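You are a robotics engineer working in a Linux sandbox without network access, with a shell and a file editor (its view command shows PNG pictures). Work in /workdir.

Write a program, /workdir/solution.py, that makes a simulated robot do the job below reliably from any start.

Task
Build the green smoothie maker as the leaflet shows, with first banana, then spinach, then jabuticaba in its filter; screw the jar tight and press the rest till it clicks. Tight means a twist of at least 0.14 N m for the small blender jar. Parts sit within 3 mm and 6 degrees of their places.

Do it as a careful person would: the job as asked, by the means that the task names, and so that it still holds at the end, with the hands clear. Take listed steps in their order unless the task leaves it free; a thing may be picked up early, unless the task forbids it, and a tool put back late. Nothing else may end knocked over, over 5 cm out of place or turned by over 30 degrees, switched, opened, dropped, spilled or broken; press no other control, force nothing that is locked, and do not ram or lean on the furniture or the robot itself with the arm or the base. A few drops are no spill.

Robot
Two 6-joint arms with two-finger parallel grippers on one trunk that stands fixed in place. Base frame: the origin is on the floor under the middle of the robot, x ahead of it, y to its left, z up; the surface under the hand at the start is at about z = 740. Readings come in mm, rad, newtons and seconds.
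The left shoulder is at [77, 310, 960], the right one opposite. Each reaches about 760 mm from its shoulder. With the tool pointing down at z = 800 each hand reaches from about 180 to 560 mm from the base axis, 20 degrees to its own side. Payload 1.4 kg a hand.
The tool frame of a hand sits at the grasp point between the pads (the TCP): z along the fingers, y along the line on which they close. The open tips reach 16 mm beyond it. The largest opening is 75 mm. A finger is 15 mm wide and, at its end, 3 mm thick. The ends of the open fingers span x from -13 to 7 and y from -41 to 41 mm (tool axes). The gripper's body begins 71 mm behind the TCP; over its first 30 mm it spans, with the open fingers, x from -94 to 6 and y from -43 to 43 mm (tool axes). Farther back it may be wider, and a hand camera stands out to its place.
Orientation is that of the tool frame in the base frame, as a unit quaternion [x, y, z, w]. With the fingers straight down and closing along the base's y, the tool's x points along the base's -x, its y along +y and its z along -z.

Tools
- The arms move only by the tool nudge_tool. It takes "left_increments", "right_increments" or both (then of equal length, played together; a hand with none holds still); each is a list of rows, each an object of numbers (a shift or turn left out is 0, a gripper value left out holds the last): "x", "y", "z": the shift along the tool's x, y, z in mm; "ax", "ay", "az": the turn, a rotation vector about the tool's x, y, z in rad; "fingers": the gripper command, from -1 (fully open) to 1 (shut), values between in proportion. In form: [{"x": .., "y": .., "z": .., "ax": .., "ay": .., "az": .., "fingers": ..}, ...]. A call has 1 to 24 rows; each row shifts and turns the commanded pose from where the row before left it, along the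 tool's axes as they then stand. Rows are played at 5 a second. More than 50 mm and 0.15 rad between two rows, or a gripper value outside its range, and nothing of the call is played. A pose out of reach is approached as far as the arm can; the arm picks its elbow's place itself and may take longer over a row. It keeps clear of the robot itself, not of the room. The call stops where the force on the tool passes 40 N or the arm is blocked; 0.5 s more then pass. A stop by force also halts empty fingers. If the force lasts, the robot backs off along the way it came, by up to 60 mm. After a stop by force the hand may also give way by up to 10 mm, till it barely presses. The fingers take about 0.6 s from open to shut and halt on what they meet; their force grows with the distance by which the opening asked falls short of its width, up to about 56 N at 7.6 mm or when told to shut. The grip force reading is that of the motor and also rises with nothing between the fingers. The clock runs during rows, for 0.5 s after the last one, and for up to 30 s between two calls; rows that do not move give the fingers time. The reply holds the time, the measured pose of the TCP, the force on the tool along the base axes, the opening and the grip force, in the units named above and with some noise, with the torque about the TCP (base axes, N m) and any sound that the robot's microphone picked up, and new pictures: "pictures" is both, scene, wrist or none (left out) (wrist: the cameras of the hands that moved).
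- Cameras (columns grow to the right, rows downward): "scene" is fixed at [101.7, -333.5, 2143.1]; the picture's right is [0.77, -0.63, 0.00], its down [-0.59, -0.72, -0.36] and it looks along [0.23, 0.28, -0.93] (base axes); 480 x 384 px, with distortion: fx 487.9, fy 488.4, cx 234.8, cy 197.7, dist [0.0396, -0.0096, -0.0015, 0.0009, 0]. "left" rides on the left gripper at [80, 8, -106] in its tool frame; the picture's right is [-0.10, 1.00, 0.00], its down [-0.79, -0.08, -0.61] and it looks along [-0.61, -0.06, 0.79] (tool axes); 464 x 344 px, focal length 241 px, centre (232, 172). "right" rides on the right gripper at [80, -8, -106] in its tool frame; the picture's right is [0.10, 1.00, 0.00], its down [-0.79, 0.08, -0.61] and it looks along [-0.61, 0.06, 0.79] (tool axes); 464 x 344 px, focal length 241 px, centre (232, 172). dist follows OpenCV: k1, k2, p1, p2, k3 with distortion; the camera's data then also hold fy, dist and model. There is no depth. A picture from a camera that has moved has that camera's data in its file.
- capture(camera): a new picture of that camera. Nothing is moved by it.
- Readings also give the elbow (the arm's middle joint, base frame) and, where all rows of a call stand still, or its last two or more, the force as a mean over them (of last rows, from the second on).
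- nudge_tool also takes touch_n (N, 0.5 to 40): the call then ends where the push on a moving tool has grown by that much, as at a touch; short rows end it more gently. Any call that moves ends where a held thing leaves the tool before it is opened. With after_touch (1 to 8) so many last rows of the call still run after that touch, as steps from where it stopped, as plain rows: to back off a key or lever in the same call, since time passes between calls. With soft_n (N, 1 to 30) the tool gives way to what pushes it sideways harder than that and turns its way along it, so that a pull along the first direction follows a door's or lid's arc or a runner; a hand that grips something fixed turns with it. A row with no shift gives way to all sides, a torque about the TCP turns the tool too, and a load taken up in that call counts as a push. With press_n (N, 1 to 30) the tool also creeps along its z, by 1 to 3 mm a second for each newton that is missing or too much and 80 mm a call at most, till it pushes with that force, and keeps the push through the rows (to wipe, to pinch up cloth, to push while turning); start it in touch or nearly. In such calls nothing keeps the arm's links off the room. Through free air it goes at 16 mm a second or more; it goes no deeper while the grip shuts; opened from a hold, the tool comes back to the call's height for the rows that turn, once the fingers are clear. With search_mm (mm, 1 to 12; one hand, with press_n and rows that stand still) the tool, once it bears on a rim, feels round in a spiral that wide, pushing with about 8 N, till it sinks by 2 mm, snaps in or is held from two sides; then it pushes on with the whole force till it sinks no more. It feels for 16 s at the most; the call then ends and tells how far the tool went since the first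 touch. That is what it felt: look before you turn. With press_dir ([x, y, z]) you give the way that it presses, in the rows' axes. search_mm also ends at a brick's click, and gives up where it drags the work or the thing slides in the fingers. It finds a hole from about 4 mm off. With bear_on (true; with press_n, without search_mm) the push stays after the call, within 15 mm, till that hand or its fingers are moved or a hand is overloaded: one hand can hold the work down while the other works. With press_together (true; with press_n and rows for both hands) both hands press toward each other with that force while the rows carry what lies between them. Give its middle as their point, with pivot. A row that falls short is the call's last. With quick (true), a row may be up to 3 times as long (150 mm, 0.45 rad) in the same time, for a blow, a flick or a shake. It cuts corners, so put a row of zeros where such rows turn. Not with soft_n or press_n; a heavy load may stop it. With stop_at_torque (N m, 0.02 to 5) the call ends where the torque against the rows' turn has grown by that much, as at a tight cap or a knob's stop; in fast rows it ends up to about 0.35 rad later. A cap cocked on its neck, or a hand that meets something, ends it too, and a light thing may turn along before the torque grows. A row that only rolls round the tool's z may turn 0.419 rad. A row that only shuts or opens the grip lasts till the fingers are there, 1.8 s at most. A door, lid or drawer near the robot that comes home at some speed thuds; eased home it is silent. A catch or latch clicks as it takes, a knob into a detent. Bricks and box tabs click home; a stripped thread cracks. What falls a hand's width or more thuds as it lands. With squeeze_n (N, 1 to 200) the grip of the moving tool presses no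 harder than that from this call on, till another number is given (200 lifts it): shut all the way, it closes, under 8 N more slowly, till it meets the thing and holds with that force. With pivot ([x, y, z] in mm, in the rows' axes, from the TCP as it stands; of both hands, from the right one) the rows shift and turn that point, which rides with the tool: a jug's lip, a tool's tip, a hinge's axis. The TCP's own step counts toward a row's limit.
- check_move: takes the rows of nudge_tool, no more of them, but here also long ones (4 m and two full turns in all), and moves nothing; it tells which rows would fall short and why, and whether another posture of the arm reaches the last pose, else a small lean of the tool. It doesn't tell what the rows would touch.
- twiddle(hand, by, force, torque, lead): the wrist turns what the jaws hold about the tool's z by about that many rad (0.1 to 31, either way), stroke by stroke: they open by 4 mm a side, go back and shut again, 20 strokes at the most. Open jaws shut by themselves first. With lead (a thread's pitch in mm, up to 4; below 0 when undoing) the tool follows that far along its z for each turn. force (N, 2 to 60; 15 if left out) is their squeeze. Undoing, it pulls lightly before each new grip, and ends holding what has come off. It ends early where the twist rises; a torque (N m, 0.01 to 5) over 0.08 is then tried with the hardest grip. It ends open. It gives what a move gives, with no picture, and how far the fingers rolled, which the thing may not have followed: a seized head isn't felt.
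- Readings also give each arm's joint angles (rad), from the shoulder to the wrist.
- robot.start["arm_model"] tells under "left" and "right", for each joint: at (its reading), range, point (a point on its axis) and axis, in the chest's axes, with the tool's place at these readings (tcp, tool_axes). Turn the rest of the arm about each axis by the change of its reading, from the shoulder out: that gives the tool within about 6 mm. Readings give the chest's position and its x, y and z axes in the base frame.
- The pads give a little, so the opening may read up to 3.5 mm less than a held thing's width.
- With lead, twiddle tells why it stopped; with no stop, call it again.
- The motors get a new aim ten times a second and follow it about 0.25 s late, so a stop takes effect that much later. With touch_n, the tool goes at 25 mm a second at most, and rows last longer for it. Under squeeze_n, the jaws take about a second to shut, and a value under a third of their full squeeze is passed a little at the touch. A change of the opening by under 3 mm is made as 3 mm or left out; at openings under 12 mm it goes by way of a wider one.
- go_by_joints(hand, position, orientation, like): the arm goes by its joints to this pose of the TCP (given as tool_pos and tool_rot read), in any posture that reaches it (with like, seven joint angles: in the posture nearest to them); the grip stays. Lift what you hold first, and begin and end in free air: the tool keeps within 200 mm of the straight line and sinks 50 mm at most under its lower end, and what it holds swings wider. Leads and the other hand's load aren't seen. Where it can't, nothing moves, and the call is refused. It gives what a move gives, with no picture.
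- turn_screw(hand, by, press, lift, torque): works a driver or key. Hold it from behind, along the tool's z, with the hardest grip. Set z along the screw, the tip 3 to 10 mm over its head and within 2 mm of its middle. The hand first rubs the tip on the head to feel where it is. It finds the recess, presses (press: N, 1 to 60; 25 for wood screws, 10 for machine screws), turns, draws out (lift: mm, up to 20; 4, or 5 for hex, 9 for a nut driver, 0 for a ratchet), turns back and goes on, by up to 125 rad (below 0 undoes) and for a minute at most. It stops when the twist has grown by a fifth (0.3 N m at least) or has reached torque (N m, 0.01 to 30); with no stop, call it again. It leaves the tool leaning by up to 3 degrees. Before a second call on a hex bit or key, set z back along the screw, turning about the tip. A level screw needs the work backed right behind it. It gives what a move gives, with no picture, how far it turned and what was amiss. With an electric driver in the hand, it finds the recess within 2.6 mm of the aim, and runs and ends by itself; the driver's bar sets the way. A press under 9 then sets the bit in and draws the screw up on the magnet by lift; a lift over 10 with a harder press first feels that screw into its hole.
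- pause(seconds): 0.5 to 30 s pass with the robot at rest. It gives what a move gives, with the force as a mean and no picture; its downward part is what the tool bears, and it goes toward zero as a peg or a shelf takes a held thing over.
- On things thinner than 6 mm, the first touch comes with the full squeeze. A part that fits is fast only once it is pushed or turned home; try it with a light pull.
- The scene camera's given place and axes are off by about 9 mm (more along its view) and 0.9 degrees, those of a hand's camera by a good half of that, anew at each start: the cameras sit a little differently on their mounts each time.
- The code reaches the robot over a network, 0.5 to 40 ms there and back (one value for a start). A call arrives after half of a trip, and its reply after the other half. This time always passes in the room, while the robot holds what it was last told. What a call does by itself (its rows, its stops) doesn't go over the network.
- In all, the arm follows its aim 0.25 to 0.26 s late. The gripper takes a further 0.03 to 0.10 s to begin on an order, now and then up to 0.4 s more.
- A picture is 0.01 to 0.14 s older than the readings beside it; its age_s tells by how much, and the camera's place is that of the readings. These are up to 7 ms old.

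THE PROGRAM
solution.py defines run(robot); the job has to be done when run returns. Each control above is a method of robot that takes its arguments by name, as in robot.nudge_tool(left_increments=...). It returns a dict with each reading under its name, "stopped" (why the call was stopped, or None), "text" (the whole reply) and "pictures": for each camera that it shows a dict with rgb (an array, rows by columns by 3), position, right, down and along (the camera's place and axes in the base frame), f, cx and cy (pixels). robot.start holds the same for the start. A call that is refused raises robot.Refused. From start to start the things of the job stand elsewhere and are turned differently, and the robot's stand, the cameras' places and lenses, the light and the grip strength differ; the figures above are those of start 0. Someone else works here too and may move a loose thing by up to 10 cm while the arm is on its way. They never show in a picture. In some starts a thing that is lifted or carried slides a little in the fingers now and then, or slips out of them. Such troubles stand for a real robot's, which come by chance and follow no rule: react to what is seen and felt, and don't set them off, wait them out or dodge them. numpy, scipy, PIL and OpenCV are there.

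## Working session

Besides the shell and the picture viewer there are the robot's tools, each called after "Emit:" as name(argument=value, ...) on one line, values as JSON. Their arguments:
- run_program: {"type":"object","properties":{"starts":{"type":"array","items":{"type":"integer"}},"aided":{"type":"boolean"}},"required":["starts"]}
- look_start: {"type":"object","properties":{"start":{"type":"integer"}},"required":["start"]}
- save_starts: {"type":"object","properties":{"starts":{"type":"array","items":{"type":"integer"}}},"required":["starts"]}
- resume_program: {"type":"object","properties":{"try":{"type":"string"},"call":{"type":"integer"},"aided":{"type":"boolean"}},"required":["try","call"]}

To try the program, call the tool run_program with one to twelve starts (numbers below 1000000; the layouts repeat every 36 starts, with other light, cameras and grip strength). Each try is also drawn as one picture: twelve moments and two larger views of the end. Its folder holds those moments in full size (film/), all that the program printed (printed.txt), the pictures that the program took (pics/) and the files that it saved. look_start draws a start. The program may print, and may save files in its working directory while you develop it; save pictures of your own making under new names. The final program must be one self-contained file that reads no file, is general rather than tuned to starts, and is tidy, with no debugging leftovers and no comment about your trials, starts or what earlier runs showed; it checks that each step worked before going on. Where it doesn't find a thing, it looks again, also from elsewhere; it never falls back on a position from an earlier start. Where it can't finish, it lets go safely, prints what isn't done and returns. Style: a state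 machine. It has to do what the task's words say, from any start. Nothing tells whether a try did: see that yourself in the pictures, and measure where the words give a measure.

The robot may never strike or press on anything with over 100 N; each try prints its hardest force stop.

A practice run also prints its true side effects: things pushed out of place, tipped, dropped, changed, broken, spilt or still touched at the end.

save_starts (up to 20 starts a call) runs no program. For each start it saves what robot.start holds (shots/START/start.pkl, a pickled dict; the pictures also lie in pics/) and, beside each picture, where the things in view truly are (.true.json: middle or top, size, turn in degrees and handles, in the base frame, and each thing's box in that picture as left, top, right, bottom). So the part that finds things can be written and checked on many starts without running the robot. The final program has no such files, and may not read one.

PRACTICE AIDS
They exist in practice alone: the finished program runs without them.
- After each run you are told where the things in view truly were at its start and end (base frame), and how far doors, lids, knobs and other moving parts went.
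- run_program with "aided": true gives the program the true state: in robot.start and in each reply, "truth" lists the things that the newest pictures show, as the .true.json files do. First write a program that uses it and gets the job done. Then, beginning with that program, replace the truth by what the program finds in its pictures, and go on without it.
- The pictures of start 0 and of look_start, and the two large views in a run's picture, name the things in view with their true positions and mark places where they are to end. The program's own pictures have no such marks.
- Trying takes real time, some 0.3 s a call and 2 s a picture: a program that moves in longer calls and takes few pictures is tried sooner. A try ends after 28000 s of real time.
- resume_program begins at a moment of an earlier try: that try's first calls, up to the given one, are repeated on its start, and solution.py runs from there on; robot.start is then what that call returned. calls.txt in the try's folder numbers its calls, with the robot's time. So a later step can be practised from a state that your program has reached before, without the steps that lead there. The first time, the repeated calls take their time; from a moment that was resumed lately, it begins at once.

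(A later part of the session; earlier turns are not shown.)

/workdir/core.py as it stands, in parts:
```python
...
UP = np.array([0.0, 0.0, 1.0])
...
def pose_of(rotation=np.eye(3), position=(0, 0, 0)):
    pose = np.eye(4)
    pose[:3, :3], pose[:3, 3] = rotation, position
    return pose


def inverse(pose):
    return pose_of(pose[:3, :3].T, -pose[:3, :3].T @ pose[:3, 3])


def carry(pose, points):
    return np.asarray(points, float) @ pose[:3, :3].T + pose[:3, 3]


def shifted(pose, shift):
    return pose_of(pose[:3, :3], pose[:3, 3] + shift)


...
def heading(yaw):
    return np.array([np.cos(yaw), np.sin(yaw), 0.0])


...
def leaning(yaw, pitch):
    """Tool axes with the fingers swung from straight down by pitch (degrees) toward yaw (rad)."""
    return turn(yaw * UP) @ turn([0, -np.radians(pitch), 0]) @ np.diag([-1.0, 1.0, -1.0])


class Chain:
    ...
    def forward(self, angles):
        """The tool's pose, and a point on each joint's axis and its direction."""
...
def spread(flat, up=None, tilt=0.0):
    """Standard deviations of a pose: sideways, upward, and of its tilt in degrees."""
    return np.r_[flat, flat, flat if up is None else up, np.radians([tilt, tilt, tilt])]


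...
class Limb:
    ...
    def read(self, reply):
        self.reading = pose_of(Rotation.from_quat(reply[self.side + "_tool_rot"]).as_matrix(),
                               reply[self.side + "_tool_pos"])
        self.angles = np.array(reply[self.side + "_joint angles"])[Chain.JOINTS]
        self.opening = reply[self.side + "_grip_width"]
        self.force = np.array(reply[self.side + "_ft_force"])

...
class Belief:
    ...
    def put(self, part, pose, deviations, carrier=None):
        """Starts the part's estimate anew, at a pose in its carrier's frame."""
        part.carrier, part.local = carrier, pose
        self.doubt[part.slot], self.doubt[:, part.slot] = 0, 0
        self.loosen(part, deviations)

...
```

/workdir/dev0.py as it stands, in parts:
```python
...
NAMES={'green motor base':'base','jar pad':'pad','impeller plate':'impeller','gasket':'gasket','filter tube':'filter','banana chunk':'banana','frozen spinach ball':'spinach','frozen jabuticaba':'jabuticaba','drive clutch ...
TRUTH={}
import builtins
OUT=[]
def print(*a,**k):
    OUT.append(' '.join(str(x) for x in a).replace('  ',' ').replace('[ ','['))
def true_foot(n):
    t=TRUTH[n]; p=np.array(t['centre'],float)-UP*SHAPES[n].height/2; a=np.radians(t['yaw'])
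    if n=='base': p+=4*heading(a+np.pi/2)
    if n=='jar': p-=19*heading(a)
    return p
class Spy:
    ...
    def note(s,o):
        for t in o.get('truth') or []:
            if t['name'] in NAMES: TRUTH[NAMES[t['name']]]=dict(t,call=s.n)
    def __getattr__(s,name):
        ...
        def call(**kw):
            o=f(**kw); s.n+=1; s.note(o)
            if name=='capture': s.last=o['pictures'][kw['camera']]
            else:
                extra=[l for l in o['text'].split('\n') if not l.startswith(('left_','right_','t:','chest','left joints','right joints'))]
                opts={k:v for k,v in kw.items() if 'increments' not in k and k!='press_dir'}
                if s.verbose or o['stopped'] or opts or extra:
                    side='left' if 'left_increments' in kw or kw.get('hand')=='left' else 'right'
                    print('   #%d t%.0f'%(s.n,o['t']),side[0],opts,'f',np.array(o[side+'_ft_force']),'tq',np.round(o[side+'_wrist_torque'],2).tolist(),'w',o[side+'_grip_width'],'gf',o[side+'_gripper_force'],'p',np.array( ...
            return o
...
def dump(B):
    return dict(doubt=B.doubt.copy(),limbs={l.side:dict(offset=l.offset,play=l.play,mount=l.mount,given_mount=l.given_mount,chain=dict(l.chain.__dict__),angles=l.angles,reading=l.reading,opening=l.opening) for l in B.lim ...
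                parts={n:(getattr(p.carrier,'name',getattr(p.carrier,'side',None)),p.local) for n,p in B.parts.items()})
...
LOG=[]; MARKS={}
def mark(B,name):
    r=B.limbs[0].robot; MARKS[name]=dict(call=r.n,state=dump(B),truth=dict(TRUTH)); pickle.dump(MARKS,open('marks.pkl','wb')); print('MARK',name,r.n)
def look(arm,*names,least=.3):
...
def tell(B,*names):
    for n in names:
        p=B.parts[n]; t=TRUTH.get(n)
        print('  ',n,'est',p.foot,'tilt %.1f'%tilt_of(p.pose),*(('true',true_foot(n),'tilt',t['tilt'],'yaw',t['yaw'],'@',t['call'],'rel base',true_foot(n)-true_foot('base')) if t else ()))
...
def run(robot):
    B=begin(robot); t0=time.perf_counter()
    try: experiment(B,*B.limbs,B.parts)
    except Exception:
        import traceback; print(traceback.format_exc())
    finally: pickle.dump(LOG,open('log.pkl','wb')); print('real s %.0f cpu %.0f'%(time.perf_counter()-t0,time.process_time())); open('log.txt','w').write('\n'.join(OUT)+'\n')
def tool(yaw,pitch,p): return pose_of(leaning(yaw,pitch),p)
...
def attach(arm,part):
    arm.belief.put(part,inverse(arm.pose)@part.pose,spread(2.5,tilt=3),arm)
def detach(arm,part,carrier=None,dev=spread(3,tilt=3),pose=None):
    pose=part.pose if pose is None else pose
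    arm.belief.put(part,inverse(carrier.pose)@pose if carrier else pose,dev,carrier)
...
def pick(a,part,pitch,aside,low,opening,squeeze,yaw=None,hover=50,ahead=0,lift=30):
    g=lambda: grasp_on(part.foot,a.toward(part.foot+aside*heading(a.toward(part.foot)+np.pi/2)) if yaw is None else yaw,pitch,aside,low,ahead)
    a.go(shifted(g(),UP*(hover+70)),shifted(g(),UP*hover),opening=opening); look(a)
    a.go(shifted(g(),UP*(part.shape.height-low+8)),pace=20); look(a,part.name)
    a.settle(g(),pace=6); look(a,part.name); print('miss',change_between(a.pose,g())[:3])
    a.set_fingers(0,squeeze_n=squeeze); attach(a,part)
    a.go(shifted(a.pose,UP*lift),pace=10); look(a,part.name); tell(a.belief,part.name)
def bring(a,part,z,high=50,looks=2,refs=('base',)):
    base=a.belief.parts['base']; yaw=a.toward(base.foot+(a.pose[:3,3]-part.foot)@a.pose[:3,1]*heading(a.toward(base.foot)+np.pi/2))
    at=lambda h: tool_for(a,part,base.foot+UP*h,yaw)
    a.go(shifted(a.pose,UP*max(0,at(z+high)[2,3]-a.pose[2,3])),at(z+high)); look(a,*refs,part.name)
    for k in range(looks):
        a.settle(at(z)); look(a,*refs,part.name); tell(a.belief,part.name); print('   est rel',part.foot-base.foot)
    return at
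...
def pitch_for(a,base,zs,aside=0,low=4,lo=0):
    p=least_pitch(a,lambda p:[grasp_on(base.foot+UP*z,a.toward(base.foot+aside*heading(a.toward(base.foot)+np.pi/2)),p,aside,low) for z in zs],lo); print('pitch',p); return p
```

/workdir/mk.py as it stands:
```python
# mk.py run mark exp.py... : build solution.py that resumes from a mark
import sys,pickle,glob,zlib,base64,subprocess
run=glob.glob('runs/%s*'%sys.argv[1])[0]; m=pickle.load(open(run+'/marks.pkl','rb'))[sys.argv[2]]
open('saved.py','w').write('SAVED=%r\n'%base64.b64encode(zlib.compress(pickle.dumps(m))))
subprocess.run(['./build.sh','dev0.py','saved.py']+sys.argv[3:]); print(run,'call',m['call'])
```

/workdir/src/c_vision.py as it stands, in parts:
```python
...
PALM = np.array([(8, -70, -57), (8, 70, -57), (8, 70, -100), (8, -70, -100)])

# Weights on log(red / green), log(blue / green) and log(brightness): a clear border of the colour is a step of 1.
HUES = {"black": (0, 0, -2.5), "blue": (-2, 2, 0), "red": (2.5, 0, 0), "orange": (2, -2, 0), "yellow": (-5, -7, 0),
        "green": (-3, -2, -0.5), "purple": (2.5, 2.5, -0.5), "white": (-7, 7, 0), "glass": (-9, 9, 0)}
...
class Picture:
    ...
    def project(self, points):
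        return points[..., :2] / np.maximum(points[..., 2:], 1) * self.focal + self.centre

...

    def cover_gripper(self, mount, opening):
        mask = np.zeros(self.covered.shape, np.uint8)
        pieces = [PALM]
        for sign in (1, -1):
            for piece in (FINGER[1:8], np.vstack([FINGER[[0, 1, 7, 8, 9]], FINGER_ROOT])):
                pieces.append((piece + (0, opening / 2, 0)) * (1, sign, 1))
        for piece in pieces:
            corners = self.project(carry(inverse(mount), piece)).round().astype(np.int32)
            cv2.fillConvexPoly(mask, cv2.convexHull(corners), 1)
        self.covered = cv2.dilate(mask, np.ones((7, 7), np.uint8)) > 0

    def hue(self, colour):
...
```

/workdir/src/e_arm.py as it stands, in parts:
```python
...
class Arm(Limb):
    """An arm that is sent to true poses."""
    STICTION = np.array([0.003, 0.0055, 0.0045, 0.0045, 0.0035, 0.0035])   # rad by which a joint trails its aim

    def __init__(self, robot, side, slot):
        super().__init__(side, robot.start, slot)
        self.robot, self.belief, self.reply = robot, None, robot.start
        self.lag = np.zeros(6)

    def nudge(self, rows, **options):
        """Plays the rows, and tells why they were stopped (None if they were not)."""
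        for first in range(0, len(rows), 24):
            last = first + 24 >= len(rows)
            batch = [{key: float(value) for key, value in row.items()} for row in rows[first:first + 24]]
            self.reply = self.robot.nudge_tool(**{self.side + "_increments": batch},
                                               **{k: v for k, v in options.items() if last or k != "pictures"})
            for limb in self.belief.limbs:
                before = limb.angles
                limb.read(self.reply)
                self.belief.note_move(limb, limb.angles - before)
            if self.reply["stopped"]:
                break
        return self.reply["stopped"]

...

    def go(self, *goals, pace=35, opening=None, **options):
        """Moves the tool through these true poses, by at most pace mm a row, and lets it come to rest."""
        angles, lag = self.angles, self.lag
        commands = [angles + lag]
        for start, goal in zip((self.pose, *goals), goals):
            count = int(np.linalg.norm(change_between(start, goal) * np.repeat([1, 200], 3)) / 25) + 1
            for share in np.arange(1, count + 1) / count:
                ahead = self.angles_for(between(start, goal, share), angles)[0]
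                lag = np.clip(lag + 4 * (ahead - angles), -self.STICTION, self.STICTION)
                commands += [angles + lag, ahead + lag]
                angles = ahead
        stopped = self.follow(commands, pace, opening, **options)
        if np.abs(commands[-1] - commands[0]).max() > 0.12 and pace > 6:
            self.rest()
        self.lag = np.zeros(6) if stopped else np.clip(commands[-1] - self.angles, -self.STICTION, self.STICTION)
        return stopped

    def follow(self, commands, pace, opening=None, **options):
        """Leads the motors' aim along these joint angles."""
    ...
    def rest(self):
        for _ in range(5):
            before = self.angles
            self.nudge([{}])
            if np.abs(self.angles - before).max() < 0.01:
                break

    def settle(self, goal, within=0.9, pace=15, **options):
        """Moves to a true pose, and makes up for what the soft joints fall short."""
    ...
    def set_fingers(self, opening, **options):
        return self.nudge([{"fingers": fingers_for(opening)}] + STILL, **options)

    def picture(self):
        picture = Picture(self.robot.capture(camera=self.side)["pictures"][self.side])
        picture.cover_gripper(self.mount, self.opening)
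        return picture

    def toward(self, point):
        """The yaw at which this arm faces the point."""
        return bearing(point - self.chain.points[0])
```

```bash
cd /workdir; cat x1.py; echo ------; cat x2.py; echo -----; cat show.py; echo ----; cat runs/014_start0/log.txt | head -70; ls runs/014_start0; cat shots/0/pics/000_scene.true.json | head -c 3000
```

```text
def experiment(B,L,R,P):
    c=P['clutch']; base=P['base']
    pick(L,c,pitch_for(L,base,(85,165)),0,4,45,40); mark(B,'clutch held')
    L.robot.verbose=True
    at=bring(L,c,112); mark(B,'clutch over')
    L.settle(at(105),pace=3)
    for n in (6,14,26): press(L,n); look(L,'base','clutch'); tell(B,'clutch')
    L.set_fingers(40); detach(L,c,base); L.go(shifted(L.pose,UP*50)); look(L,'base','clutch'); tell(B,'clutch','base'); mark(B,'clutch done')
------
def experiment(B,L,R,P):
    D=[]
    for a,p,pitch in ((L,(430,60,0),35),(R,(420,-60,0),55)):
        g=grasp_on(np.array(p)+UP*740,a.toward(np.array(p)),pitch,0,0)
        a.go(shifted(g,UP*90),opening=0); look(a)
        for d in ((0,0,30),(0,0,22),(2,0,22),(2,2,22),(0,2,20),(0,0,22),(0,0,6)):
            for k in range(2): a.go(shifted(g,d),pace=3 if k else 8); print(d,change_between(a.pose,shifted(g,d))[:3],a.lag*1000)
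        cmd=a.reading.copy()
        for d in [(0,0,0)]+[(0,0,-6)]*5+[(0,6,0),(0,-12,0),(0,6,0),(5,0,0),(-10,0,0),(5,0,0),(0,0,15),(0,0,20)]:
            v=np.array(d)@cmd[:3,:3]/3; a.nudge([dict(x=v[0],y=v[1],z=v[2])]*3+[{}]*3); cmd=shifted(cmd,d)
            D.append(dict(side=a.side,cmd=cmd,q=a.angles,reading=a.reading,f=a.reply[a.side+'_mean force'],tq=a.reply[a.side+'_wrist_torque'],stopped=a.reply['stopped']))
            print(d,a.reading[:3,3]-cmd[:3,3],a.force)
        a.go(shifted(g,UP*120+[-80,150 if a is L else -150,100]))
    pickle.dump(D,open('stiff.pkl','wb'))
-----
import sys; from u3 import *
exec(open('dev0.py').read()); print=builtins.print
def show(run,idx,cols=3,sc=1.35,which='after',plain=False):
    L=pickle.load(open(glob.glob('runs/%s*'%run)[0]+'/log.pkl','rb')); ims=[]
    for i in idx:
        l=L[i]; B=restore(l[which]); a=B.limbs[SIDES.index(l['side'])]; pic=Picture(l['pic']); pic.cover_gripper(a.mount,a.opening)
        ims.append(overlay(l['pic']['rgb'],[],sc) if plain else draw(B,a,pic,l['pic']['rgb'],sc))
    cv2.imwrite('v/a.png',mont(ims,cols,1,idx))
if __name__=='__main__':
    a=sys.argv; idx=[int(x) for x in a[2].split(',')]; show(a[1],idx,min(3,len(idx)) if len(idx)!=4 else 2,1.35 if len(idx)>2 else 2,plain='p' in a[3:])
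----
look0 #11 l jar 0.23 filt 0.32 cap 0.35
(0, 0, 30) [0.3 0.1 2.5] [-0.8 -1.8 3.7 -2.1 -3.5 3.5]
(0, 0, 30) [1.2 -2.2 3.7] [0.2 -5.5 -0.2 4.5 1.7 3.5]
(0, 0, 22) [0.4 0.4 -0.1] [3.  5.5 -0.5 -2.  2.  1.7]
(0, 0, 22) [0.2 0.4 -0.1] [-0.8 4.4 -2.2 1.6 0.8 -3.5]
(2, 0, 22) [0.1 -0.1 0.4] [-1.7 5.4 -4.5 2.6 -2.8 -3.5]
(2, 0, 22) [-0.8 -0.1 -0.4] [-3.  0.3 0.2 -0.7 -3.5 -3.5]
(2, 2, 22) [0.3 0.4 1. ] [-2.8 -5.5 4.5 -4.5 -2.6 -0.6]
(2, 2, 22) [1.9 -2.3 1.6] [-1.1 -4.4 -2.5 4.4 0.2 2.4]
(0, 2, 20) [0.  0.2 -0. ] [3.  2.5 2.4 -0.8 3.5 2.1]
(0, 2, 20) [0.  0.3 -0.1] [1.9 4.3 -4.5 4.5 3.5 2.1]
(0, 0, 22) [-0.1 1.1 -0.4] [1.2 -0.1 -4.4 4.5 2.  3.5]
(0, 0, 22) [0.6 -0.8 0.7] [-1.3 -1.7 1.2 -0.5 -1.6 -1.2]
(0, 0, 6) [0.6 0.2 -0.9] [2.8 5.5 0.4 -3.3 3.5 3.5]
(0, 0, 6) [-1.1 -0.3 0.7] [-2.4 2.6 -2.9 3. -2.4 -0.2]
(0, 0, 0) [0. 0.1 0. ] [-0.7 0.5 0.5]
(0, 0, -6) [0.5 0.6 1.4] [-0.5 0.2 1.2]
(0, 0, -6) [0.9 0. 4.5] [-1.  1.1 3.3]
(0, 0, -6) [0.8 0. 9.9] [-4.1 2.3 8.5]
(0, 0, -6) [0.8 0. 15. ] [-6.4 3.8 12.9]
(0, 0, -6) [0.8 0.1 20.4] [-9.2 6. 17.9]
(0, 6, 0) [1.4 -4.4 20.7] [-7.5 3.4 15.3]
(0, -12, 0) [-0.1 4.2 20.1] [-10.2  7.9 19. ]
(0, 6, 0) [0.9 0.1 20.4] [-7.  4.1 19. ]
(5, 0, 0) [-3.6 0.4 20.2] [-11.7  6.2 19.5]
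(-10, 0, 0) [4.6 -1.2 20.7] [-6.1 5.9 17.2]
(5, 0, 0) [0.6 0.1 20.5] [-11.  5.7 18.5]
(0, 0, 15) [0.4 -0.1 7. ] [-2.2 2.3 5.2]
(0, 0, 20) [-1.5 1.4 -5.2] [-0.2 -0.4 -0.8]
look1 #45 r base 0.38 pad 0.24 coll 0.09 gask 0.13 lid 0.15
  #46 t70 r {} f [-0.4 -0.2 3.2] tq [-0.01, 0.11, 0.07] w 0.0 gf 0.0 p [404. -64.4 834.4] | stops so far: 1, the hardest at 40 N stopped in row 8 (right hand): the force on the tool passed its limit at 40 N (the readings are from after the stop); the commanded pose is now the measured one
  #47 t70 r {} f [-0.9 -0.8 1.8] tq [0.02, 0.03, 0.06] w 0.0 gf 0.0 p [404.2 -64.5 834.2] | stops so far: 1, the hardest at 40 N
(0, 0, 30) [12. -12.8 -51.5] [0. 0. 0. 0. 0. 0.]
  #48 t73 r {} f [0.2 -0.2 -0.3] tq [0.03, -0.01, 0.01] w 0.0 gf 0.1 p [406. -64.4 832.6] | stops so far: 2, the hardest at 40 N stopped in row 12 (right hand): the force on the tool passed its limit at 40 N (the readings are from after the stop); the commanded pose is now the measured one
(0, 0, 30) [10.1 -13. -49.8] [0. 0. 0. 0. 0. 0.]
  #49 t76 r {} f [-12.3 -2.4 14.4] tq [-0.01, -0.12, 0.05] w 0.0 gf 0.1 p [430.6 -39.9 826.5] | stops so far: 2, the hardest at 40 N
  #50 t76 r {} f [-13.4 -2.7 15.6] tq [0.06, -0.1, 0.01] w 0.0 gf 0.0 p [430.6 -40. 826.5] | stops so far: 2, the hardest at 40 N
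(0, 0, 22) [-13.5 -38.3 -51.4] [-3.  5.5 4.3 4.5 3.5 -3.5]
  #51 t82 r {} f [-19.9 -3.4 23.2] tq [0.14, -0.33, 0.05] w 0.0 gf 0.0 p [429.9 -42. 822.9] | stops so far: 2, the hardest at 40 N
  #52 t83 r {} f [-19.6 -3.4 24. ] tq [0.14, -0.26, 0.1] w 0.0 gf 0.0 p [429.7 -41.9 822.7] | stops so far: 2, the hardest at 40 N
(0, 0, 22) [-12.7 -36.3 -47.5] [-3.  5.5 4.4 4.5 3.5 -3.5]
  #53 t85 r {} f [-0.8 -0.9 2.2] tq [0.01, 0.01, 0.07] w 0.0 gf 0.1 p [431.9 -32. 838.9] | stops so far: 3, the hardest at 42 N stopped in row 9 (right hand): the force on the tool passed its limit at 42 N (the readings are from after the stop); the commanded pose is now the measured one
  #54 t86 r {} f [-1.8 -0.5 2.9] tq [0.14, -0.01, 0.04] w 0.0 gf 0.0 p [429.3 -38.4 828.1] | stops so far: 3, the hardest at 42 N
  #55 t87 r {} f [-2.2 -1.9 2.3] tq [0.11, -0.03, 0.06] w 0.0 gf 0.0 p [429.3 -38.5 828. ] | stops so far: 3, the hardest at 42 N
(2, 0, 22) [-10.3 -39.7 -52.8] [0. 0. 0. 0. 0. 0.]
  #56 t92 r {} f [-14.9 -4.  16.4] tq [0.06, -0.16, 0.03] w 0.0 gf 0.0 p [430. -40.9 824.5] | stops so far: 3, the hardest at 42 N
  #57 t94 r {} f [-17.4 -6.2 19.2] tq [0.12, -0.26, 0.01] w 0.0 gf 0.0 p [430.1 -41.3 824. ] | stops so far: 3, the hardest at 42 N
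(2, 0, 22) [-11.2 -36.9 -48.8] [-3.  5.5 0.5 4.5 3.5 -3.5]
  #58 t97 r {} f [-23.1 -3.3 27.1] tq [0.22, -0.37, -0.01] w 0.0 gf 0.1 p [428.4 -44.2 816.6] | stops so far: 3, the hardest at 42 N
  #59 t98 r {} f [-22.7 -4.3 25.8] tq [0.18, -0.37, 0.04] w 0.0 gf 0.0 p [428.4 -44.1 816.6] | stops so far: 3, the hardest at 42 N
(2, 2, 22) [-9.6 -32. -41.4] [-3.  5.5 -4.5 4.5 3.5 -3.5]
  #60 t102 r {} f [-2.2 -1.1 2.8] tq [0.06, -0.06, 0.04] w 0.0 gf 0.0 p [429.3 -34. 833.6] | stops so far: 4, the hardest at 42 N stopped in row 18 (right hand): the force on the tool passed its limit at 42 N (the readings are from after the stop); the commanded pose is now the measured one
(2, 2, 22) [-10.1 -42.2 -58.4] [0. 0. 0. 0. 0. 0.]
  #61 t106 r {} f [-7.4 0.5 10.8] tq [0.01, 0.04, 0.0] w 0.0 gf 0.1 p [426.8 -48.6 802.8] | stops so far: 4, the hardest at 42 N
  #62 t106 r {} f [-7.5 1.5 11.3] tq [-0.01, 0.04, 0.0] w 0.0 gf 0.1 p [426.8 -48.6 802.8] | stops so far: 4, the hardest at 42 N
(0, 2, 20) [-10.2 -27.3 -29.5] [-3.  5.5 4.5 4.5 3.5 -3.5]
  #63 t110 r {} f [-5.5 5.5 11.8] tq [0.07, -0.08, 0.02] w 0.0 gf 0.1 p [426.2 -50.5 800.5] | stops so far: 4, the hardest at 42 N
(0, 2, 20) [-9.7 -25.4 -27.2] [-3.  5.5 4.5 4.5 3.5 -3.5]
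  #64 t113 r {} f [0.3 0. 0.9] tq [0.08, -0.05, 0.04] w 0.0 gf 0.0 p [426.4 -40.9 808.4] | stops so far: 5, the hardest at 42 N stopped in row 9 (right hand): the arm was blocked (hand on something outside); the commanded pose is now the measured one
(0, 0, 22) [-9.6 -37.1 -33.1] [0. 0. 0. 0. 0. 0.]
  #65 t118 r {} f [0.7 0.1 -0.3] tq [-0.01, 0.03, 0.02] w 0.0 gf 0.0 p [410.5 -92.5 766. ] | stops so far: 5, the hardest at 42 N
  #66 t119 r {} f [0.3 0.3 1.2] tq [0.0, -0.01, -0.02] w 0.0 gf 0.0 p [410.5 -92.5 766.1] | stops so far: 5, the hardest at 42 N
(0, 0, 22) [4.4 15.7 9.3] [2.9 5.5 -4.5 -4.5 -3.5 3.5]
  #67 t121 r {} f [-0.7 -1.6 3.1] tq [-0.13, 0.2, 0.08] w 0.0 gf 0.0 p [413.6 -81.3 758.1] | stops so far: 5, the hardest at 42 N
(0, 0, 6) [1.7 4.3 1.5] [2.9 5.5 -4.5 -4.5 -3.5 3.5]
  #68 t123 r {} f [-1.4 -0.2 2.5] tq [-0.07, 0.03, 0.0] w 0.0 gf 0.1 p [413.7 -77.8 758.5] | stops so far: 5, the hardest at 42 N
(0, 0, 6) [1.6 0.8 1.1] [3.  5.5 -4.5 -4.5 2.3 3.5]
  #69 t125 r {} f [-1.6 -1.1 2.1] tq [-0.06, 0.0, -0.03] w 0.0 gf 0.1 p [413.8 -77.8 758.5] | stops so far: 5, the hardest at 42 N
(0, 0, 0) [0.1 0. 0. ] [-1.6 -1.1 2.1]
  #70 t126 r {} f [-3.7 -3.6 13.8] tq [-1.15, 1.66, 0.06] w 0.0 gf 0.2 p [413.4 -77.4 758. ] | stops so far: 5, the hardest at 42 N
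calls.txt
film
film.png
log.pkl
log.txt
pics
printed.txt
solution.py
{"time_s": 0.0, "things": [{"name": "green motor base", "centre": [550.0, 0.0, 793.0], "size": [136.0, 144.0, 106.0], "yaw": -57.0, "tilt": 0, "foot_top_z": [740.0, 846.0], "box": [250, 162, 298, 209]}, {"name": "jar pad", "centre": [435.0, 355.0, 758.0], "size": [100.0, 100.0, 6.0], "yaw": -92.0, "tilt": 0, "foot_top_z": [755.0, 761.0], "box": [156, 119, 187, 148]}, {"name": "impeller plate", "centre": [326.0, 335.0, 759.0], "size": [80.0, 80.0, 22.0], "yaw": -92.0, "tilt": 0, "foot_top_z": [748.0, 770.0], "box": [135, 147, 161, 171]}, {"name": "gasket", "centre": [430.0, 221.0, 757.0], "size": [80.0, 80.0, 4.0], "yaw": -92.0, "tilt": 0, "foot_top_z": [755.0, 759.0], "box": [184, 152, 210, 176]}, {"name": "filter tube", "centre": [471.0, -379.0, 817.0], "size": [61.0, 61.0, 139.0], "yaw": -85.0, "tilt": 0, "foot_top_z": [748.0, 887.0], "box": [331, 290, 362, 318]}, {"name": "banana chunk", "centre": [331.0, -221.0, 768.0], "size": [28.0, 28.0, 40.0], "yaw": -85.0, "tilt": 0, "foot_top_z": [748.0, 788.0], "box": [262, 288, 272, 300]}, {"name": "frozen spinach ball", "centre": [339.0, -306.0, 764.0], "size": [29.0, 29.0, 29.0], "yaw": -85.0, "tilt": 0, "foot_top_z": [750.0, 779.0], "box": [284, 311, 295, 321]}, {"name": "frozen jabuticaba", "centre": [346.0, -390.0, 763.0], "size": [27.0, 27.0, 27.0], "yaw": -85.0, "tilt": 0, "foot_top_z": [750.0, 777.0], "box": [308, 334, 318, 345]}, {"name": "drive clutch", "centre": [314.0, 200.0, 756.0], "size": [26.0, 26.0, 17.0], "yaw": -92.0, "tilt": 0, "foot_top_z": [748.0, 765.0], "box": [166, 186, 176, 196]}, {"name": "jar collar", "centre": [543.0, 351.0, 769.0], "size": [100.0, 100.0, 42.0], "yaw": -92.0, "tilt": 0, "foot_top_z": [748.0, 790.0], "box": [183,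 96, 215, 131]}, {"name": "small blender jar", "centre": [539.0, -247.0, 823.0], "size": [140.0, 102.0, 150.0], "yaw": -85.0, "tilt": 0, "foot_top_z": [748.0, 898.0], "box": [308, 218, 355, 267]}, {"name": "black jar lid", "centre": [537.0, 216.0, 761.0], "size": [106.0, 106.0, 27.0], "yaw": -92.0, "tilt": 0, "foot_top_z": [748.0, 775.0], "box": [208, 130, 241, 161]}, {"name": "filler cap", "centre": [566.0, -371.0, 762.0], "size": [42.0, 42.0, 28.0], "yaw": -85.0, "tilt": 0, "foot_top_z": [748.0, 776.0], "box": [357, 274, 374, 290]}, {"name": "beige fruit board", "centre": [443.0, -296.0, 746.0], "size": [280.0, 340.0, 12.0], "yaw": -85.0, "tilt": 0, "foot_top_z": [740.0, 752.0], "box": [245, 219, 389, 372]}, {"name": "grey draining board", "centre": [432.0, 286.0, 747.0], "size": [280.0, 340.0, 15.0], "yaw": -92.0, "tilt": 0, "foot_top_z": [740.0, 755.0], "box": [117, 93, 253, 214]}]}
```

View /workdir/start0/pics/000_scene.png

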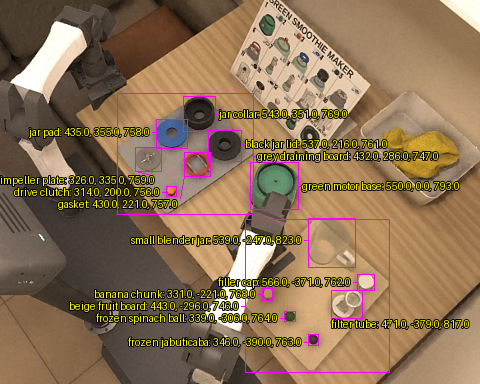

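View /workdir/runs/014_start0/film.png

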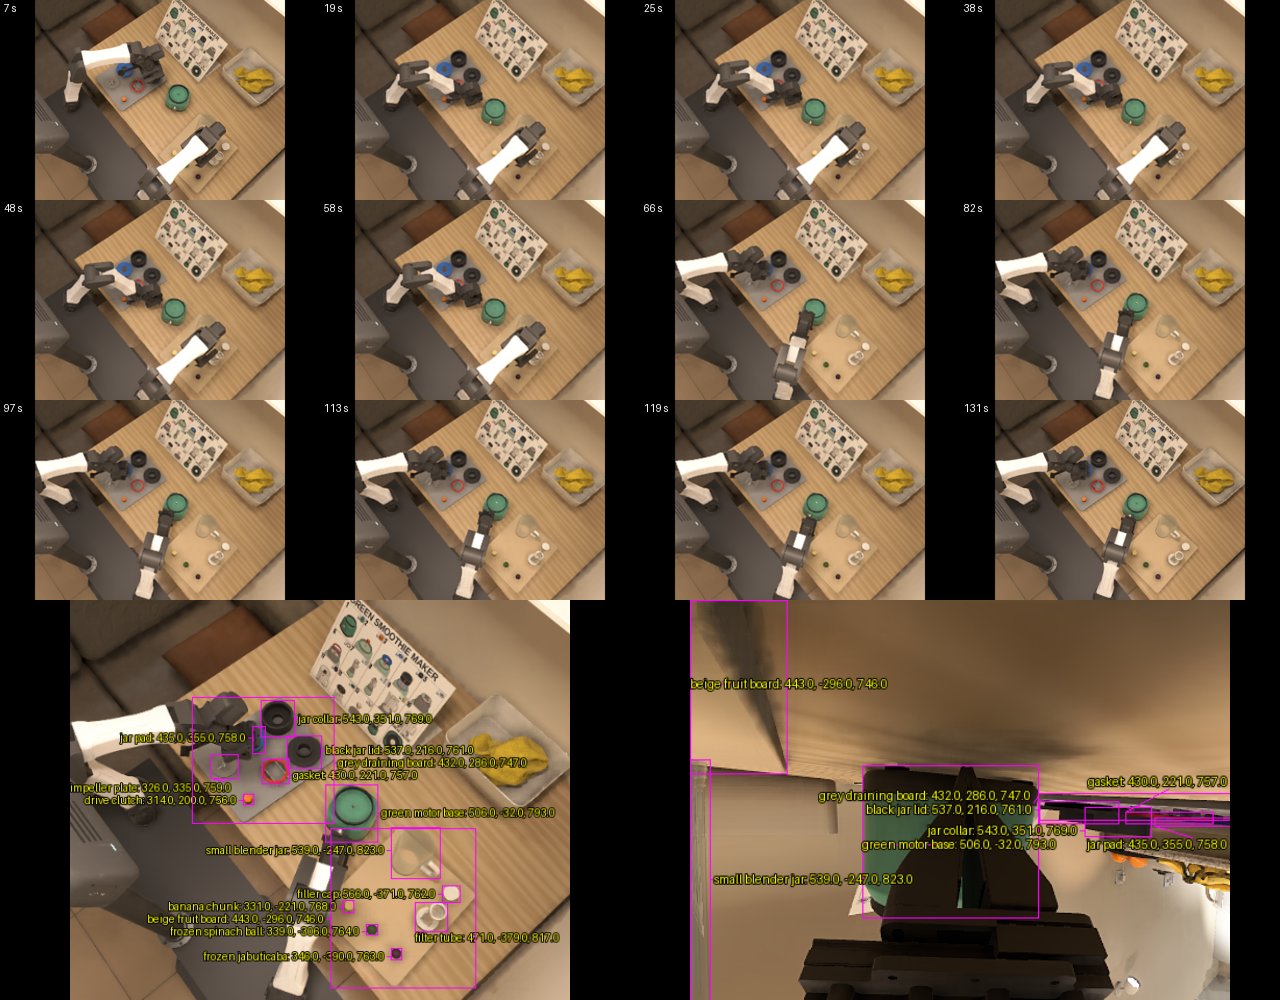

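```bash
cd /workdir; ls runs/014_start0/film runs/014_start0/pics; tail -20 runs/014_start0/log.txt | cut -c1-260; cat runs/014_start0/calls.txt | sed -n 40,50p | cut -c1-200
```

```text
runs/014_start0/film:
00_7s.png
01_19s.png
02_25s.png
03_38s.png
04_48s.png
05_58s.png
06_66s.png
07_82s.png
08_97s.png
09_113s.png
10_119s.png
11_131s.png

runs/014_start0/pics:
011_left.json
011_left.png
014_left.json
014_left.png
058_right.json
058_right.png
(0, 0, 6) [1.6 0.8 1.1] [3.  5.5 -4.5 -4.5 2.3 3.5]
  #69 t125 r {} f [-1.6 -1.1 2.1] tq [-0.06, 0.0, -0.03] w 0.0 gf 0.1 p [413.8 -77.8 758.5] | stops so far: 5, the hardest at 42 N
(0, 0, 0) [0.1 0. 0. ] [-1.6 -1.1 2.1]
  #70 t126 r {} f [-3.7 -3.6 13.8] tq [-1.15, 1.66, 0.06] w 0.0 gf 0.2 p [413.4 -77.4 758. ] | stops so far: 5, the hardest at 42 N
(0, 0, -6) [-0.3 0.4 5.5] [-3.7 -3.6 13.8]
  #71 t128 r {} f [-6.6 -3.9 24.4] tq [-1.9, 2.76, -0.08] w 0.0 gf 0.0 p [413.7 -77.5 756.6] | stops so far: 5, the hardest at 42 N
(0, 0, -6) [0.  0.3 10.1] [-6.6 -3.9 24.4]
  #72 t130 r {} f [-10.5 -5.9 32.6] tq [-2.44, 3.53, -0.04] w 0.0 gf 0.0 p [413.9 -77.8 756.1] | stops so far: 5, the hardest at 42 N
(0, 0, -6) [0.2 0. 15.6] [-10.5 -5.9 32.6]
  #73 t131 r {} f [-0.3 1.4 1.4] tq [-0.09, 0.1, -0.01] w 0.0 gf 0.4 p [413.1 -78.3 757.6] | stops so far: 6, the hardest at 42 N stopped in row 3 (right hand): the force on the tool passed its limit at 40 N (the readings are from after the stop); the commande
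Traceback (most recent call last):
 File "solution.py", line 798, in run
  try: experiment(B,*B.limbs,B.parts)
     ~~~~~~~~~~^^^^^^^^^^^^^^^^^^^^
 File "solution.py", line 856, in experiment
  D.append(dict(side=a.side,cmd=cmd,q=a.angles,reading=a.reading,f=a.reply[a.side+'_mean force'],tq=a.reply[a.side+'_wrist_torque'],stopped=a.reply['stopped']))
                                   ~~~~~~~^^^^^^^^^^^^^^^^^^^^^^
KeyError: 'right_mean force'

real s 102 cpu 1
40 58.2 s nudge_tool
41 61.2 s nudge_tool
42 61.9 s nudge_tool
43 66.5 s nudge_tool
44 67.2 s nudge_tool
45 67.2 s capture
46 69.5 s nudge_tool
47 70.2 s nudge_tool
48 72.9 s nudge_tool
49 75.8 s nudge_tool
50 76.5 s nudge_tool
```

```bash
cd /workdir
python3 - <<'E'
import re
p='src/e_arm.py'; s=open(p).read()
s=s.replace('''    def go(self, *goals, pace=35, opening=None, **options):
        """Moves the tool through these true poses, by at most pace mm a row, and lets it come to rest."""
        angles, lag = self.angles, self.lag
        commands = [angles + lag]
''','''    def yield_to(self, force):
        """How far the motors' aim has to lead the joints for the tool to push with this force."""
        pose, points, axes = self.chain.forward(self.angles)
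        return np.cross(axes, pose[:3, 3] - points) @ force / self.STIFFNESS

    def push(self, force, pace=5, **options):
        """Pushes with this force from where the tool stands."""
        commands = [self.angles + self.lag, self.angles + self.yield_to(force)]
        stopped = self.follow(commands, pace, **options)
        self.lag = np.zeros(6) if stopped else commands[-1] - self.angles
        return stopped

    def go(self, *goals, pace=35, opening=None, **options):
        """Moves the tool through these true poses, by at most pace mm a row, and lets it come to rest."""
        angles, lag = self.angles, self.lag
        commands = [angles + lag]
''')
s=s.replace('''   # rad by which a joint trails its aim
''','''   # rad by which a joint trails its aim
    STIFFNESS = np.array([80, 80, 80, 40, 15, 15]) * 1000.0                # N mm per rad
''')
s=s.replace('''        picture.cover_gripper(self.mount, self.opening)
''','''        for limb in self.belief.limbs:
            picture.cover_gripper(inverse(self.camera) @ limb.pose, limb.opening, PALM if limb is self else BODY)
''')
open(p,'w').write(s)
p='src/c_vision.py'; s=open(p).read()
s=s.replace('''    def cover_gripper(self, mount, opening):
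        mask = np.zeros(self.covered.shape, np.uint8)
        pieces = [PALM]
''','''    def cover_gripper(self, pose, opening, body):
        """Leaves out what a gripper at this pose before the camera hides."""
        mask = np.zeros(self.covered.shape, np.uint8)
        pieces = [body]
''')
s=s.replace('''            corners = self.project(carry(inverse(mount), piece)).round().astype(np.int32)
            cv2.fillConvexPoly(mask, cv2.convexHull(corners), 1)
        self.covered = cv2.dilate(mask, np.ones((7, 7), np.uint8)) > 0
''','''            corners = carry(pose, piece)
            if corners[:, 2].min() > 15:
                cv2.fillConvexPoly(mask, cv2.convexHull(self.project(corners).round().astype(np.int32)), 1)
        self.covered |= cv2.dilate(mask, np.ones((7, 7), np.uint8)) > 0
''')
s=s.replace('''
# Weights on log''','''BODY = np.array(list(product((8, -80), (-45, 45), (-66, -170))))

# Weights on log''')
open(p,'w').write(s)
p='show.py'; s=open(p).read()
s=s.replace("pic.cover_gripper(a.mount,a.opening)","[pic.cover_gripper(inverse(a.camera)@m.pose,m.opening,PALM if m is a else BODY) for m in B.limbs]")
open(p,'w').write(s)
p='dev0.py'; s=open(p).read()
s=s.replace("o=f(**kw); s.n+=1; s.note(o)","o=f(**kw); s.n+=1; s.note(o); CALLS.append((s.n,name,kw,{k:v for k,v in o.items() if k not in ('pictures','truth')}))")
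s=s.replace("TRUTH={}\n","TRUTH={}; CALLS=[]\n",1)
s=s.replace("finally: pickle.dump(LOG,open('log.pkl','wb'));","finally: pickle.dump(LOG,open('log.pkl','wb')); pickle.dump(CALLS,open('calls.pkl','wb'));")
s=s.replace("if not l.startswith(('left_','right_','t:','chest','left joints','right joints'))]","if not l.startswith(('left_','right_','t:','chest','left joints','right joints','stops so far'))]")
s=s.replace("arm.belief.put(part,inverse(arm.pose)@part.pose,spread(2.5,tilt=3),arm)","""local=inverse(arm.pose)@part.pose; B=arm.belief; B.put(part,local,spread(0.0),arm)
    B.doubt[part.slot,part.slot]=np.diag(np.r_[1,2,1,np.radians([3,2,2])]**2)""")
s+='''
def watch(a,target,view=55,dist=275,off=19,yaw=None):
    """observer pose: the target off degrees above the picture's middle"""
    yaw=a.toward(target) if yaw is None else yaw
    R=leaning(yaw,view-37.7+off); eye=target-dist*(heading(yaw)*np.sin(np.radians(view))-UP*np.cos(np.radians(view)))
    return pose_of(R,eye-R@a.mount[:3,3])
def refind(a,part,pic=None):
    n=part.name
    if np.linalg.norm((true_foot(n)-part.foot)[:2])>8: print('MOVED',n); a.belief.put(part,pose_of(position=true_foot(n)*(1,1,0)+UP*part.shape.rests_at),spread(1,.3,.2))
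'''
open(p,'w').write(s)
E
grep -n cover_gripper *.py | grep -v -e solution -e core; cat u3.py | head -40
cat > x3.py <<'E'
def experiment(B,L,R,P):
    c=P['clutch']; base=P['base']
    R.go(shifted(watch(R,base.foot+UP*110),UP*60),watch(R,base.foot+UP*110),opening=0); look(R)
    pick(L,c,pitch_for(L,base,(85,165)),0,4,45,40); mark(B,'clutch held')
    L.robot.verbose=True
    at=bring(L,c,110,looks=1); look(R,'base','clutch'); tell(B,'clutch'); print('   est rel',c.foot-base.foot)
    L.settle(at(106),pace=3); look(R,'base','clutch'); tell(B,'clutch'); print('   est rel',c.foot-base.foot); mark(B,'clutch over')
    L.go(at(100),pace=3)
    for n in (4,8,14,20,28): L.push(-UP*n); look(R,'base','clutch'); tell(B,'clutch')
    L.push(0*UP)
    L.set_fingers(40); detach(L,c,base); L.go(shifted(L.pose,UP*50)); look(L,'base','clutch'); tell(B,'clutch','base'); mark(B,'clutch done')
E
python3 mk.py 011 surveyed x3.py
```

```text
ba.py:5:        if 'P' not in v: v['P']=Picture(v['pic']); v['P'].cover_gripper(v['mount'],v.get('w',75))
show.py:6:        l=L[i]; B=restore(l[which]); a=B.limbs[SIDES.index(l['side'])]; pic=Picture(l['pic']); [pic.cover_gripper(inverse(a.camera)@m.pose,m.opening,PALM if m is a else BODY) for m in B.limbs]
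u11.py:9:    pic=Picture(l['pic']); pic.cover_gripper(lb.mount,75)
u3.py:25:        pic=Picture(l['pic']); pic.cover_gripper(lb.mount,75); t0=time.time(); out=[]
u4.py:19:        pic=Picture(l['pic']); pic.cover_gripper(lb.mount,75); out=[]; good=[]
u9.py:4:    pic=Picture(v['pic']); pic.cover_gripper(v['mount'],75); tc=inverse(v['cam']); poses={n:tc@pose_of(position=o) for n,o in v['tp'].items()}
from devlib import *
import sys,time
from scipy.spatial.transform import Rotation
def reply_of(l):
    s=l['side']; return {s+'_tool_rot':Rotation.from_matrix(l['R']).as_quat(),s+'_tool_pos':l['p'],s+'_joint angles':l['q'],s+'_grip_width':l.get('w',75.),s+'_ft_force':l['f']}
def draw(B,limb,pic,rgb,sc=2):
    sp=[];cols=[]
    for p in B.parts.values():
        if p.found:
            pose=inverse(limb.camera)@p.pose
            if pose[2,3]<0: continue
            X,A,O=B.edges(p,pose,B.neighbours(limb,p,pose)); uv=pic.project(X); ok=pic.shows(uv)
            sp+=list(uv[ok]); cols+=[(0,255,0) if o else (255,0,255) for o in O[ok]]
    return overlay(rgb,sp,sc,cols)
LEFT=['pad','gasket','clutch','collar','lid','impeller']; RIGHT=['spinach','jabuticaba','banana','filter','cap','jar']
if __name__=='__main__':
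  ims=[]
  for d in sorted(glob.glob('runs/009_*'))[:int(sys.argv[1])]:
    st=pickle.load(open(d+'/start.pkl','rb')); L=pickle.load(open(d+'/log.pkl','rb')); tp=true_places(st['truth'])
    limbs={s:Limb(s,st,slice(12*i,12*i+12)) for i,s in enumerate(SIDES)}; B=Belief(list(limbs.values()))
    for s,lb in limbs.items(): lb.mount,q=fit_mount([Picture(st['pictures'][s])],lb.given_mount,75)
    for l in L:
        lb=limbs[l['side']]; a=lb.angles; lb.read(reply_of(l)); B.note_move(lb,lb.angles-a)
        if not l['tag']: continue
        pic=Picture(l['pic']); pic.cover_gripper(lb.mount,75); t0=time.time(); out=[]
        sg=1 if lb.side=='left' else -1
        for n in (LEFT if sg>0 else RIGHT)+['base']:
            p=B.parts[n]
            if p.found:
                if B.shown_share(lb,pic,p)<.3: continue
                s=B.fit(lb,pic,p); out.append('%s %.2f'%(n[:4],s.share))
                if s.share>.3: B.accept(lb,p,s)
            else:
                pl=[(x,sg*y,p.shape.rests_at) for x in range(300,620,100) for y in ((150,250,350,450) if n!='base' else (-50,50))]
                s=B.search(lb,pic,p,pl); out.append('%s? %.2f'%(n[:4],s.share))
                if s.share>.5: B.accept(lb,p,s)
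                else: p.local=None
        print(d[-7:],lb.side[0],l['tag'],'%.1fs'%(time.time()-t0),' '.join(out))
        ims.append(draw(B,lb,pic,l['pic']['rgb']))
    for n,p in B.parts.items():
runs/011_start0 call 8
```

Emit:
resume_program(try="011_start0", call=8, aided=true)

```text
start 0: the program ran to its end; ended at 73 s after 48 calls; force stops 0; side effects: none; picture: runs/015_start0/film.png
truly, at the start (base frame, mm): green motor base middle [550.0, 0.0, 793.0], turned -57.0 degrees; jar pad middle [435.0, 355.0, 758.0], turned -92.0 degrees; impeller plate middle [326.0, 335.0, 759.0], turned -92.0 degrees; gasket middle [430.0, 221.0, 757.0], turned -92.0 degrees; filter tube middle [471.0, -379.0, 817.0], turned -85.0 degrees; banana chunk middle [331.0, -221.0, 768.0], turned -85.0 degrees; frozen spinach ball middle [339.0, -306.0, 764.0], turned -85.0 degrees; frozen jabuticaba middle [346.0, -390.0, 763.0], turned -85.0 degrees; drive clutch middle [314.0, 200.0, 756.0], turned -92.0 degrees; jar collar middle [543.0, 351.0, 769.0], turned -92.0 degrees; small blender jar middle [539.0, -247.0, 823.0], turned -85.0 degrees; black jar lid middle [537.0, 216.0, 761.0], turned -92.0 degrees; filler cap middle [566.0, -371.0, 762.0], turned -85.0 degrees; beige fruit board middle [443.0, -296.0, 746.0], turned -85.0 degrees; grey draining board middle [432.0, 286.0, 747.0], turned -92.0 degrees
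truly, at the end (base frame, mm): green motor base middle [550.0, 0.0, 793.0], turned -57.0 degrees; jar pad middle [435.0, 355.0, 758.0], turned -92.0 degrees; impeller plate middle [326.0, 335.0, 759.0], turned -92.0 degrees; gasket middle [430.0, 221.0, 757.0], turned -92.0 degrees; filter tube middle [471.0, -379.0, 817.0], turned -85.0 degrees; banana chunk middle [331.0, -221.0, 768.0], turned -85.0 degrees; frozen spinach ball middle [339.0, -306.0, 764.0], turned -85.0 degrees; frozen jabuticaba middle [346.0, -390.0, 763.0], turned -85.0 degrees; drive clutch middle [580.0, -17.0, 841.0], turned -117.0 degrees; jar collar middle [543.0, 351.0, 769.0], turned -92.0 degrees; small blender jar middle [539.0, -247.0, 823.0], turned -85.0 degrees; black jar lid middle [537.0, 216.0, 761.0], turned -92.0 degrees; filler cap middle [566.0, -371.0, 762.0], turned -85.0 degrees; beige fruit board middle [443.0, -296.0, 746.0], turned -85.0 degrees; grey draining board middle [432.0, 286.0, 747.0], turned -92.0 degrees
```

```bash
cd /workdir; cut -c1-200 runs/015_start0/log.txt; python3 show.py 015 5,6,7,8,9,10
```

```text
look0 #11 r base 0.79 pad 0.67 coll 0.88 gask 0.67 lid 0.82
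pitch 32
MOVED clutch
look1 #14 l clut 0.00 pad 0.71 coll 0.86 gask 0.64 lid 0.73
look2 #17 l clut 0.56 [-1.6 1.4 -1.5]
look3 #20 l clut 0.55 [-1.6 -1.1 -1.1]
miss [-1.4 -1.  0.4]
  #21 t26 l {'squeeze_n': 40} f [0.7 0.2 1.3] tq [0.01, -0.03, -0.04] w 23.7 gf 33.4 p [360.1 232.3 775.8] | 
look4 #24 l clut 0.70 [0.9 1.7 1.9]
  clutch est [362.2 237.5 775.7] tilt 0.8 true [362. 236. 774.5] tilt 3 yaw -88.0 @ 24 rel base [-191.4 233.8  34.5]
MARK clutch held 24
  #25 t34 l {} f [-2.6 1.2 -1. ] tq [-0.04, -0.02, 0.03] w 23.7 gf 33.0 p [553.6  1.2 933.5] | 
  #26 t35 l {} f [-1.8 0.7 -1.3] tq [0.01, -0.02, 0.03] w 23.7 gf 32.7 p [553.6  1.2 933.5] | 
look5 #27 l base 0.56 [-3.9 -6.6 -5.2] clut 0.50 [0.2 -0.4 -0.2]
  #28 t37 l {} f [0.4 -0.5 0.7] tq [0.02, -0.01, -0.02] w 24.6 gf 37.2 p [549.  -0.5 881.8] | left hand out of reach, approached as far as the arm can: row 7 (row 7: the arm would meet the other arm; 
  #29 t38 l {} f [-1.6 0.9 -1.2] tq [0.02, -0.01, -0.01] w 24.6 gf 34.2 p [549.  -0.6 881.9] | 
  #30 t41 l {} f [0.7 -1. -0.5] tq [0.01, 0.02, 0.02] w 24.6 gf 33.8 p [549.7 -1.9 884.1] | 
  #31 t43 l {} f [1.4 -1.5 0.3] tq [0.05, -0.01, -0.01] w 24.6 gf 34.0 p [550.8 -2.5 884.2] | 
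  #32 t45 l {} f [2. -1.6 -0.4] tq [0.02, 0.03, 0.01] w 24.6 gf 33.8 p [550.7 -2.5 884.2] | 
look6 #33 l base 0.61 [-1.2 0.1 1.3] clut 0.53 [0.3 0.1 -0.3]
  clutch est [553.7  3.1 855.5] tilt 1.0 true [556.  2. 854.5] tilt 4 yaw -108.0 @ 33 rel base [2.6 -0.2 114.5]
  est rel [0.9  1. 115.6]
look7 #34 r base 0.74 [0.1 0.4 -0.3] clut 0.65 [1.2 -1.4 -0.5]
  clutch est [554.5  2.2 855. ] tilt 1.0 true [556.  2. 854.5] tilt 4 yaw -108.0 @ 34 rel base [2.6 -0.2 114.5]
  est rel [1.7  0.1 115. ]
  #35 t48 l {} f [3.2 -1.  0.5] tq [0.02, 0.01, -0.01] w 24.6 gf 34.2 p [548.1 -0.3 874.1] | 
  #36 t50 l {} f [0.9 -1.4 -0.5] tq [0.01, -0.01, -0.04] w 24.6 gf 34.4 p [548.  -0.2 874.1] | 
  #37 t52 l {} f [1.4 -0.6 0.5] tq [0.04, 0.02, -0.01] w 24.6 gf 34.4 p [548.  -0.2 874.1] | 
  #38 t53 l {} f [1.6 -1.2 0.9] tq [0.02, 0.01, -0.03] w 24.6 gf 34.2 p [548.  -0.2 874.1] | 
look8 #39 r base 0.72 [0.1 0. -0.5] clut 0.00 [0.3 -0.5 0.2]
  clutch est [552.2  4.2 845. ] tilt 0.2 true [554.  4. 844.5] tilt 3 yaw -108.0 @ 39 rel base [0.6  1.8 104.5]
  est rel [-0.5  2.1 105.1]
MARK clutch over 39
  #40 t55 l {} f [2. -1.9 1.1] tq [0.06, 0.03, 0.02] w 24.6 gf 33.7 p [548.  -0.1 874.1] | 
  #41 t56 l {} f [-7.3 3.6 -1.7] tq [0.04, -0.08, 0.01] w 24.6 gf 33.8 p [547.7  1.9 872.6] | left hand out of reach, approached as far as the arm can: row 2 (row 2: the arm would meet the other arm; 
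look9 #42 r base 0.68 [0.4 0.2 -0.2] clut 0.83 [-0.1 -2.1 0.8]
  clutch est [551.7  4.3 844.2] tilt 0.5 true [553.  4. 843.5] tilt 3 yaw -108.0 @ 42 rel base [-0.4  1.8 103.5]
  #43 t57 l {} f [0.2 0. -1. ] tq [-0.01, 0.01, 0.0] w 24.6 gf 33.1 p [547.2  0.3 873.2] | left hand out of reach, approached as far as the arm can: row 2 (row 2: the arm would meet the other arm; sho
look10 #44 r base 0.69 [0.2 0.1 -0.2] clut 0.00 [-0.8 0.8 -1.1]
  clutch est [551.2  2.7 844.8] tilt 0.3 true [553.  4. 843.5] tilt 3 yaw -108.0 @ 44 rel base [-0.4  1.8 103.5]
  #45 t58 l {} f [1. -0.5 0.5] tq [0.02, -0.02, 0.0] w 24.6 gf 33.6 p [547.2  0.3 873.3] | left hand out of reach, approached as far as the arm can: row 2 (row 2: the arm would meet the other arm; sho
look11 #46 r base 0.71 [0.2 0.1 -0.3] clut 0.00 [-0.8 0.8 -1.1]
  clutch est [551.3  2.7 844.9] tilt 0.3 true [553.  4. 843.5] tilt 3 yaw -108.0 @ 46 rel base [-0.4  1.8 103.5]
  #47 t59 l {} f [-0.4 0.8 -0.2] tq [0.02, -0.03, -0.02] w 24.6 gf 33.9 p [547.2  0.3 873.3] | left hand out of reach, approached as far as the arm can: row 2 (row 2: the arm would meet the other arm;
look12 #48 r base 0.71 [0.1 0.1 -0.2] clut 0.00 [-0.8 0.8 -1.1]
  clutch est [551.3  2.7 844.9] tilt 0.3 true [553.  4. 843.5] tilt 3 yaw -108.0 @ 48 rel base [-0.4  1.8 103.5]
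  #49 t60 l {} f [0.2 0.1 -0.5] tq [-0.01, 0.0, -0.03] w 24.6 gf 34.1 p [547.2  0.3 873.3] | left hand out of reach, approached as far as the arm can: row 2 (row 2: the arm would meet the other arm; s
look13 #50 r base 0.73 [0.1 0.1 -0.1] clut 0.00 [0.5 2.8 -1.2]
  clutch est [551.3  2.7 844.9] tilt 0.3 true [553.  4. 843.5] tilt 3 yaw -108.0 @ 50 rel base [-0.4  1.8 103.5]
  #51 t66 l {} f [5.1 -4.  1.2] tq [0.05, 0.06, 0.05] w 24.6 gf 34.0 p [563.2 -9.5 984.1] | 
  #52 t68 l {} f [0.4 0.4 -1. ] tq [0.0, -0.03, 0.02] w 24.6 gf 33.4 p [568.5 -13.5 1027.3] | 
  #53 t70 l {} f [1.5 -1.3 0.6] tq [0.0, 0.0, -0.01] w 39.6 gf 0.0 p [568.6 -13.7 1028.6] | heard: thud
  #54 t72 l {} f [-0.4 -0.3 0. ] tq [-0.02, -0.05, 0.04] w 39.6 gf 0.1 p [526.1  14.5 1233.2] | 
  #55 t73 l {} f [-0.8 -0.6 -0.4] tq [-0.02, -0.03, 0.01] w 39.6 gf 0.0 p [526.1  14.5 1233.2] | 
look14 #56 l 
  clutch est [580.6 -17.2 1002.3] tilt 21.2 true [580. -17. 832.5] tilt 0 yaw -117.0 @ 56 rel base [26.6 -19.2 92.5]
  base est [552.8  2.1 739.9] tilt 0.1 true [553.4  2.2 740. ] tilt 0 yaw -57.0 @ 56 rel base [0. 0. 0.]
MARK clutch done 56
real s 106 cpu 3
```

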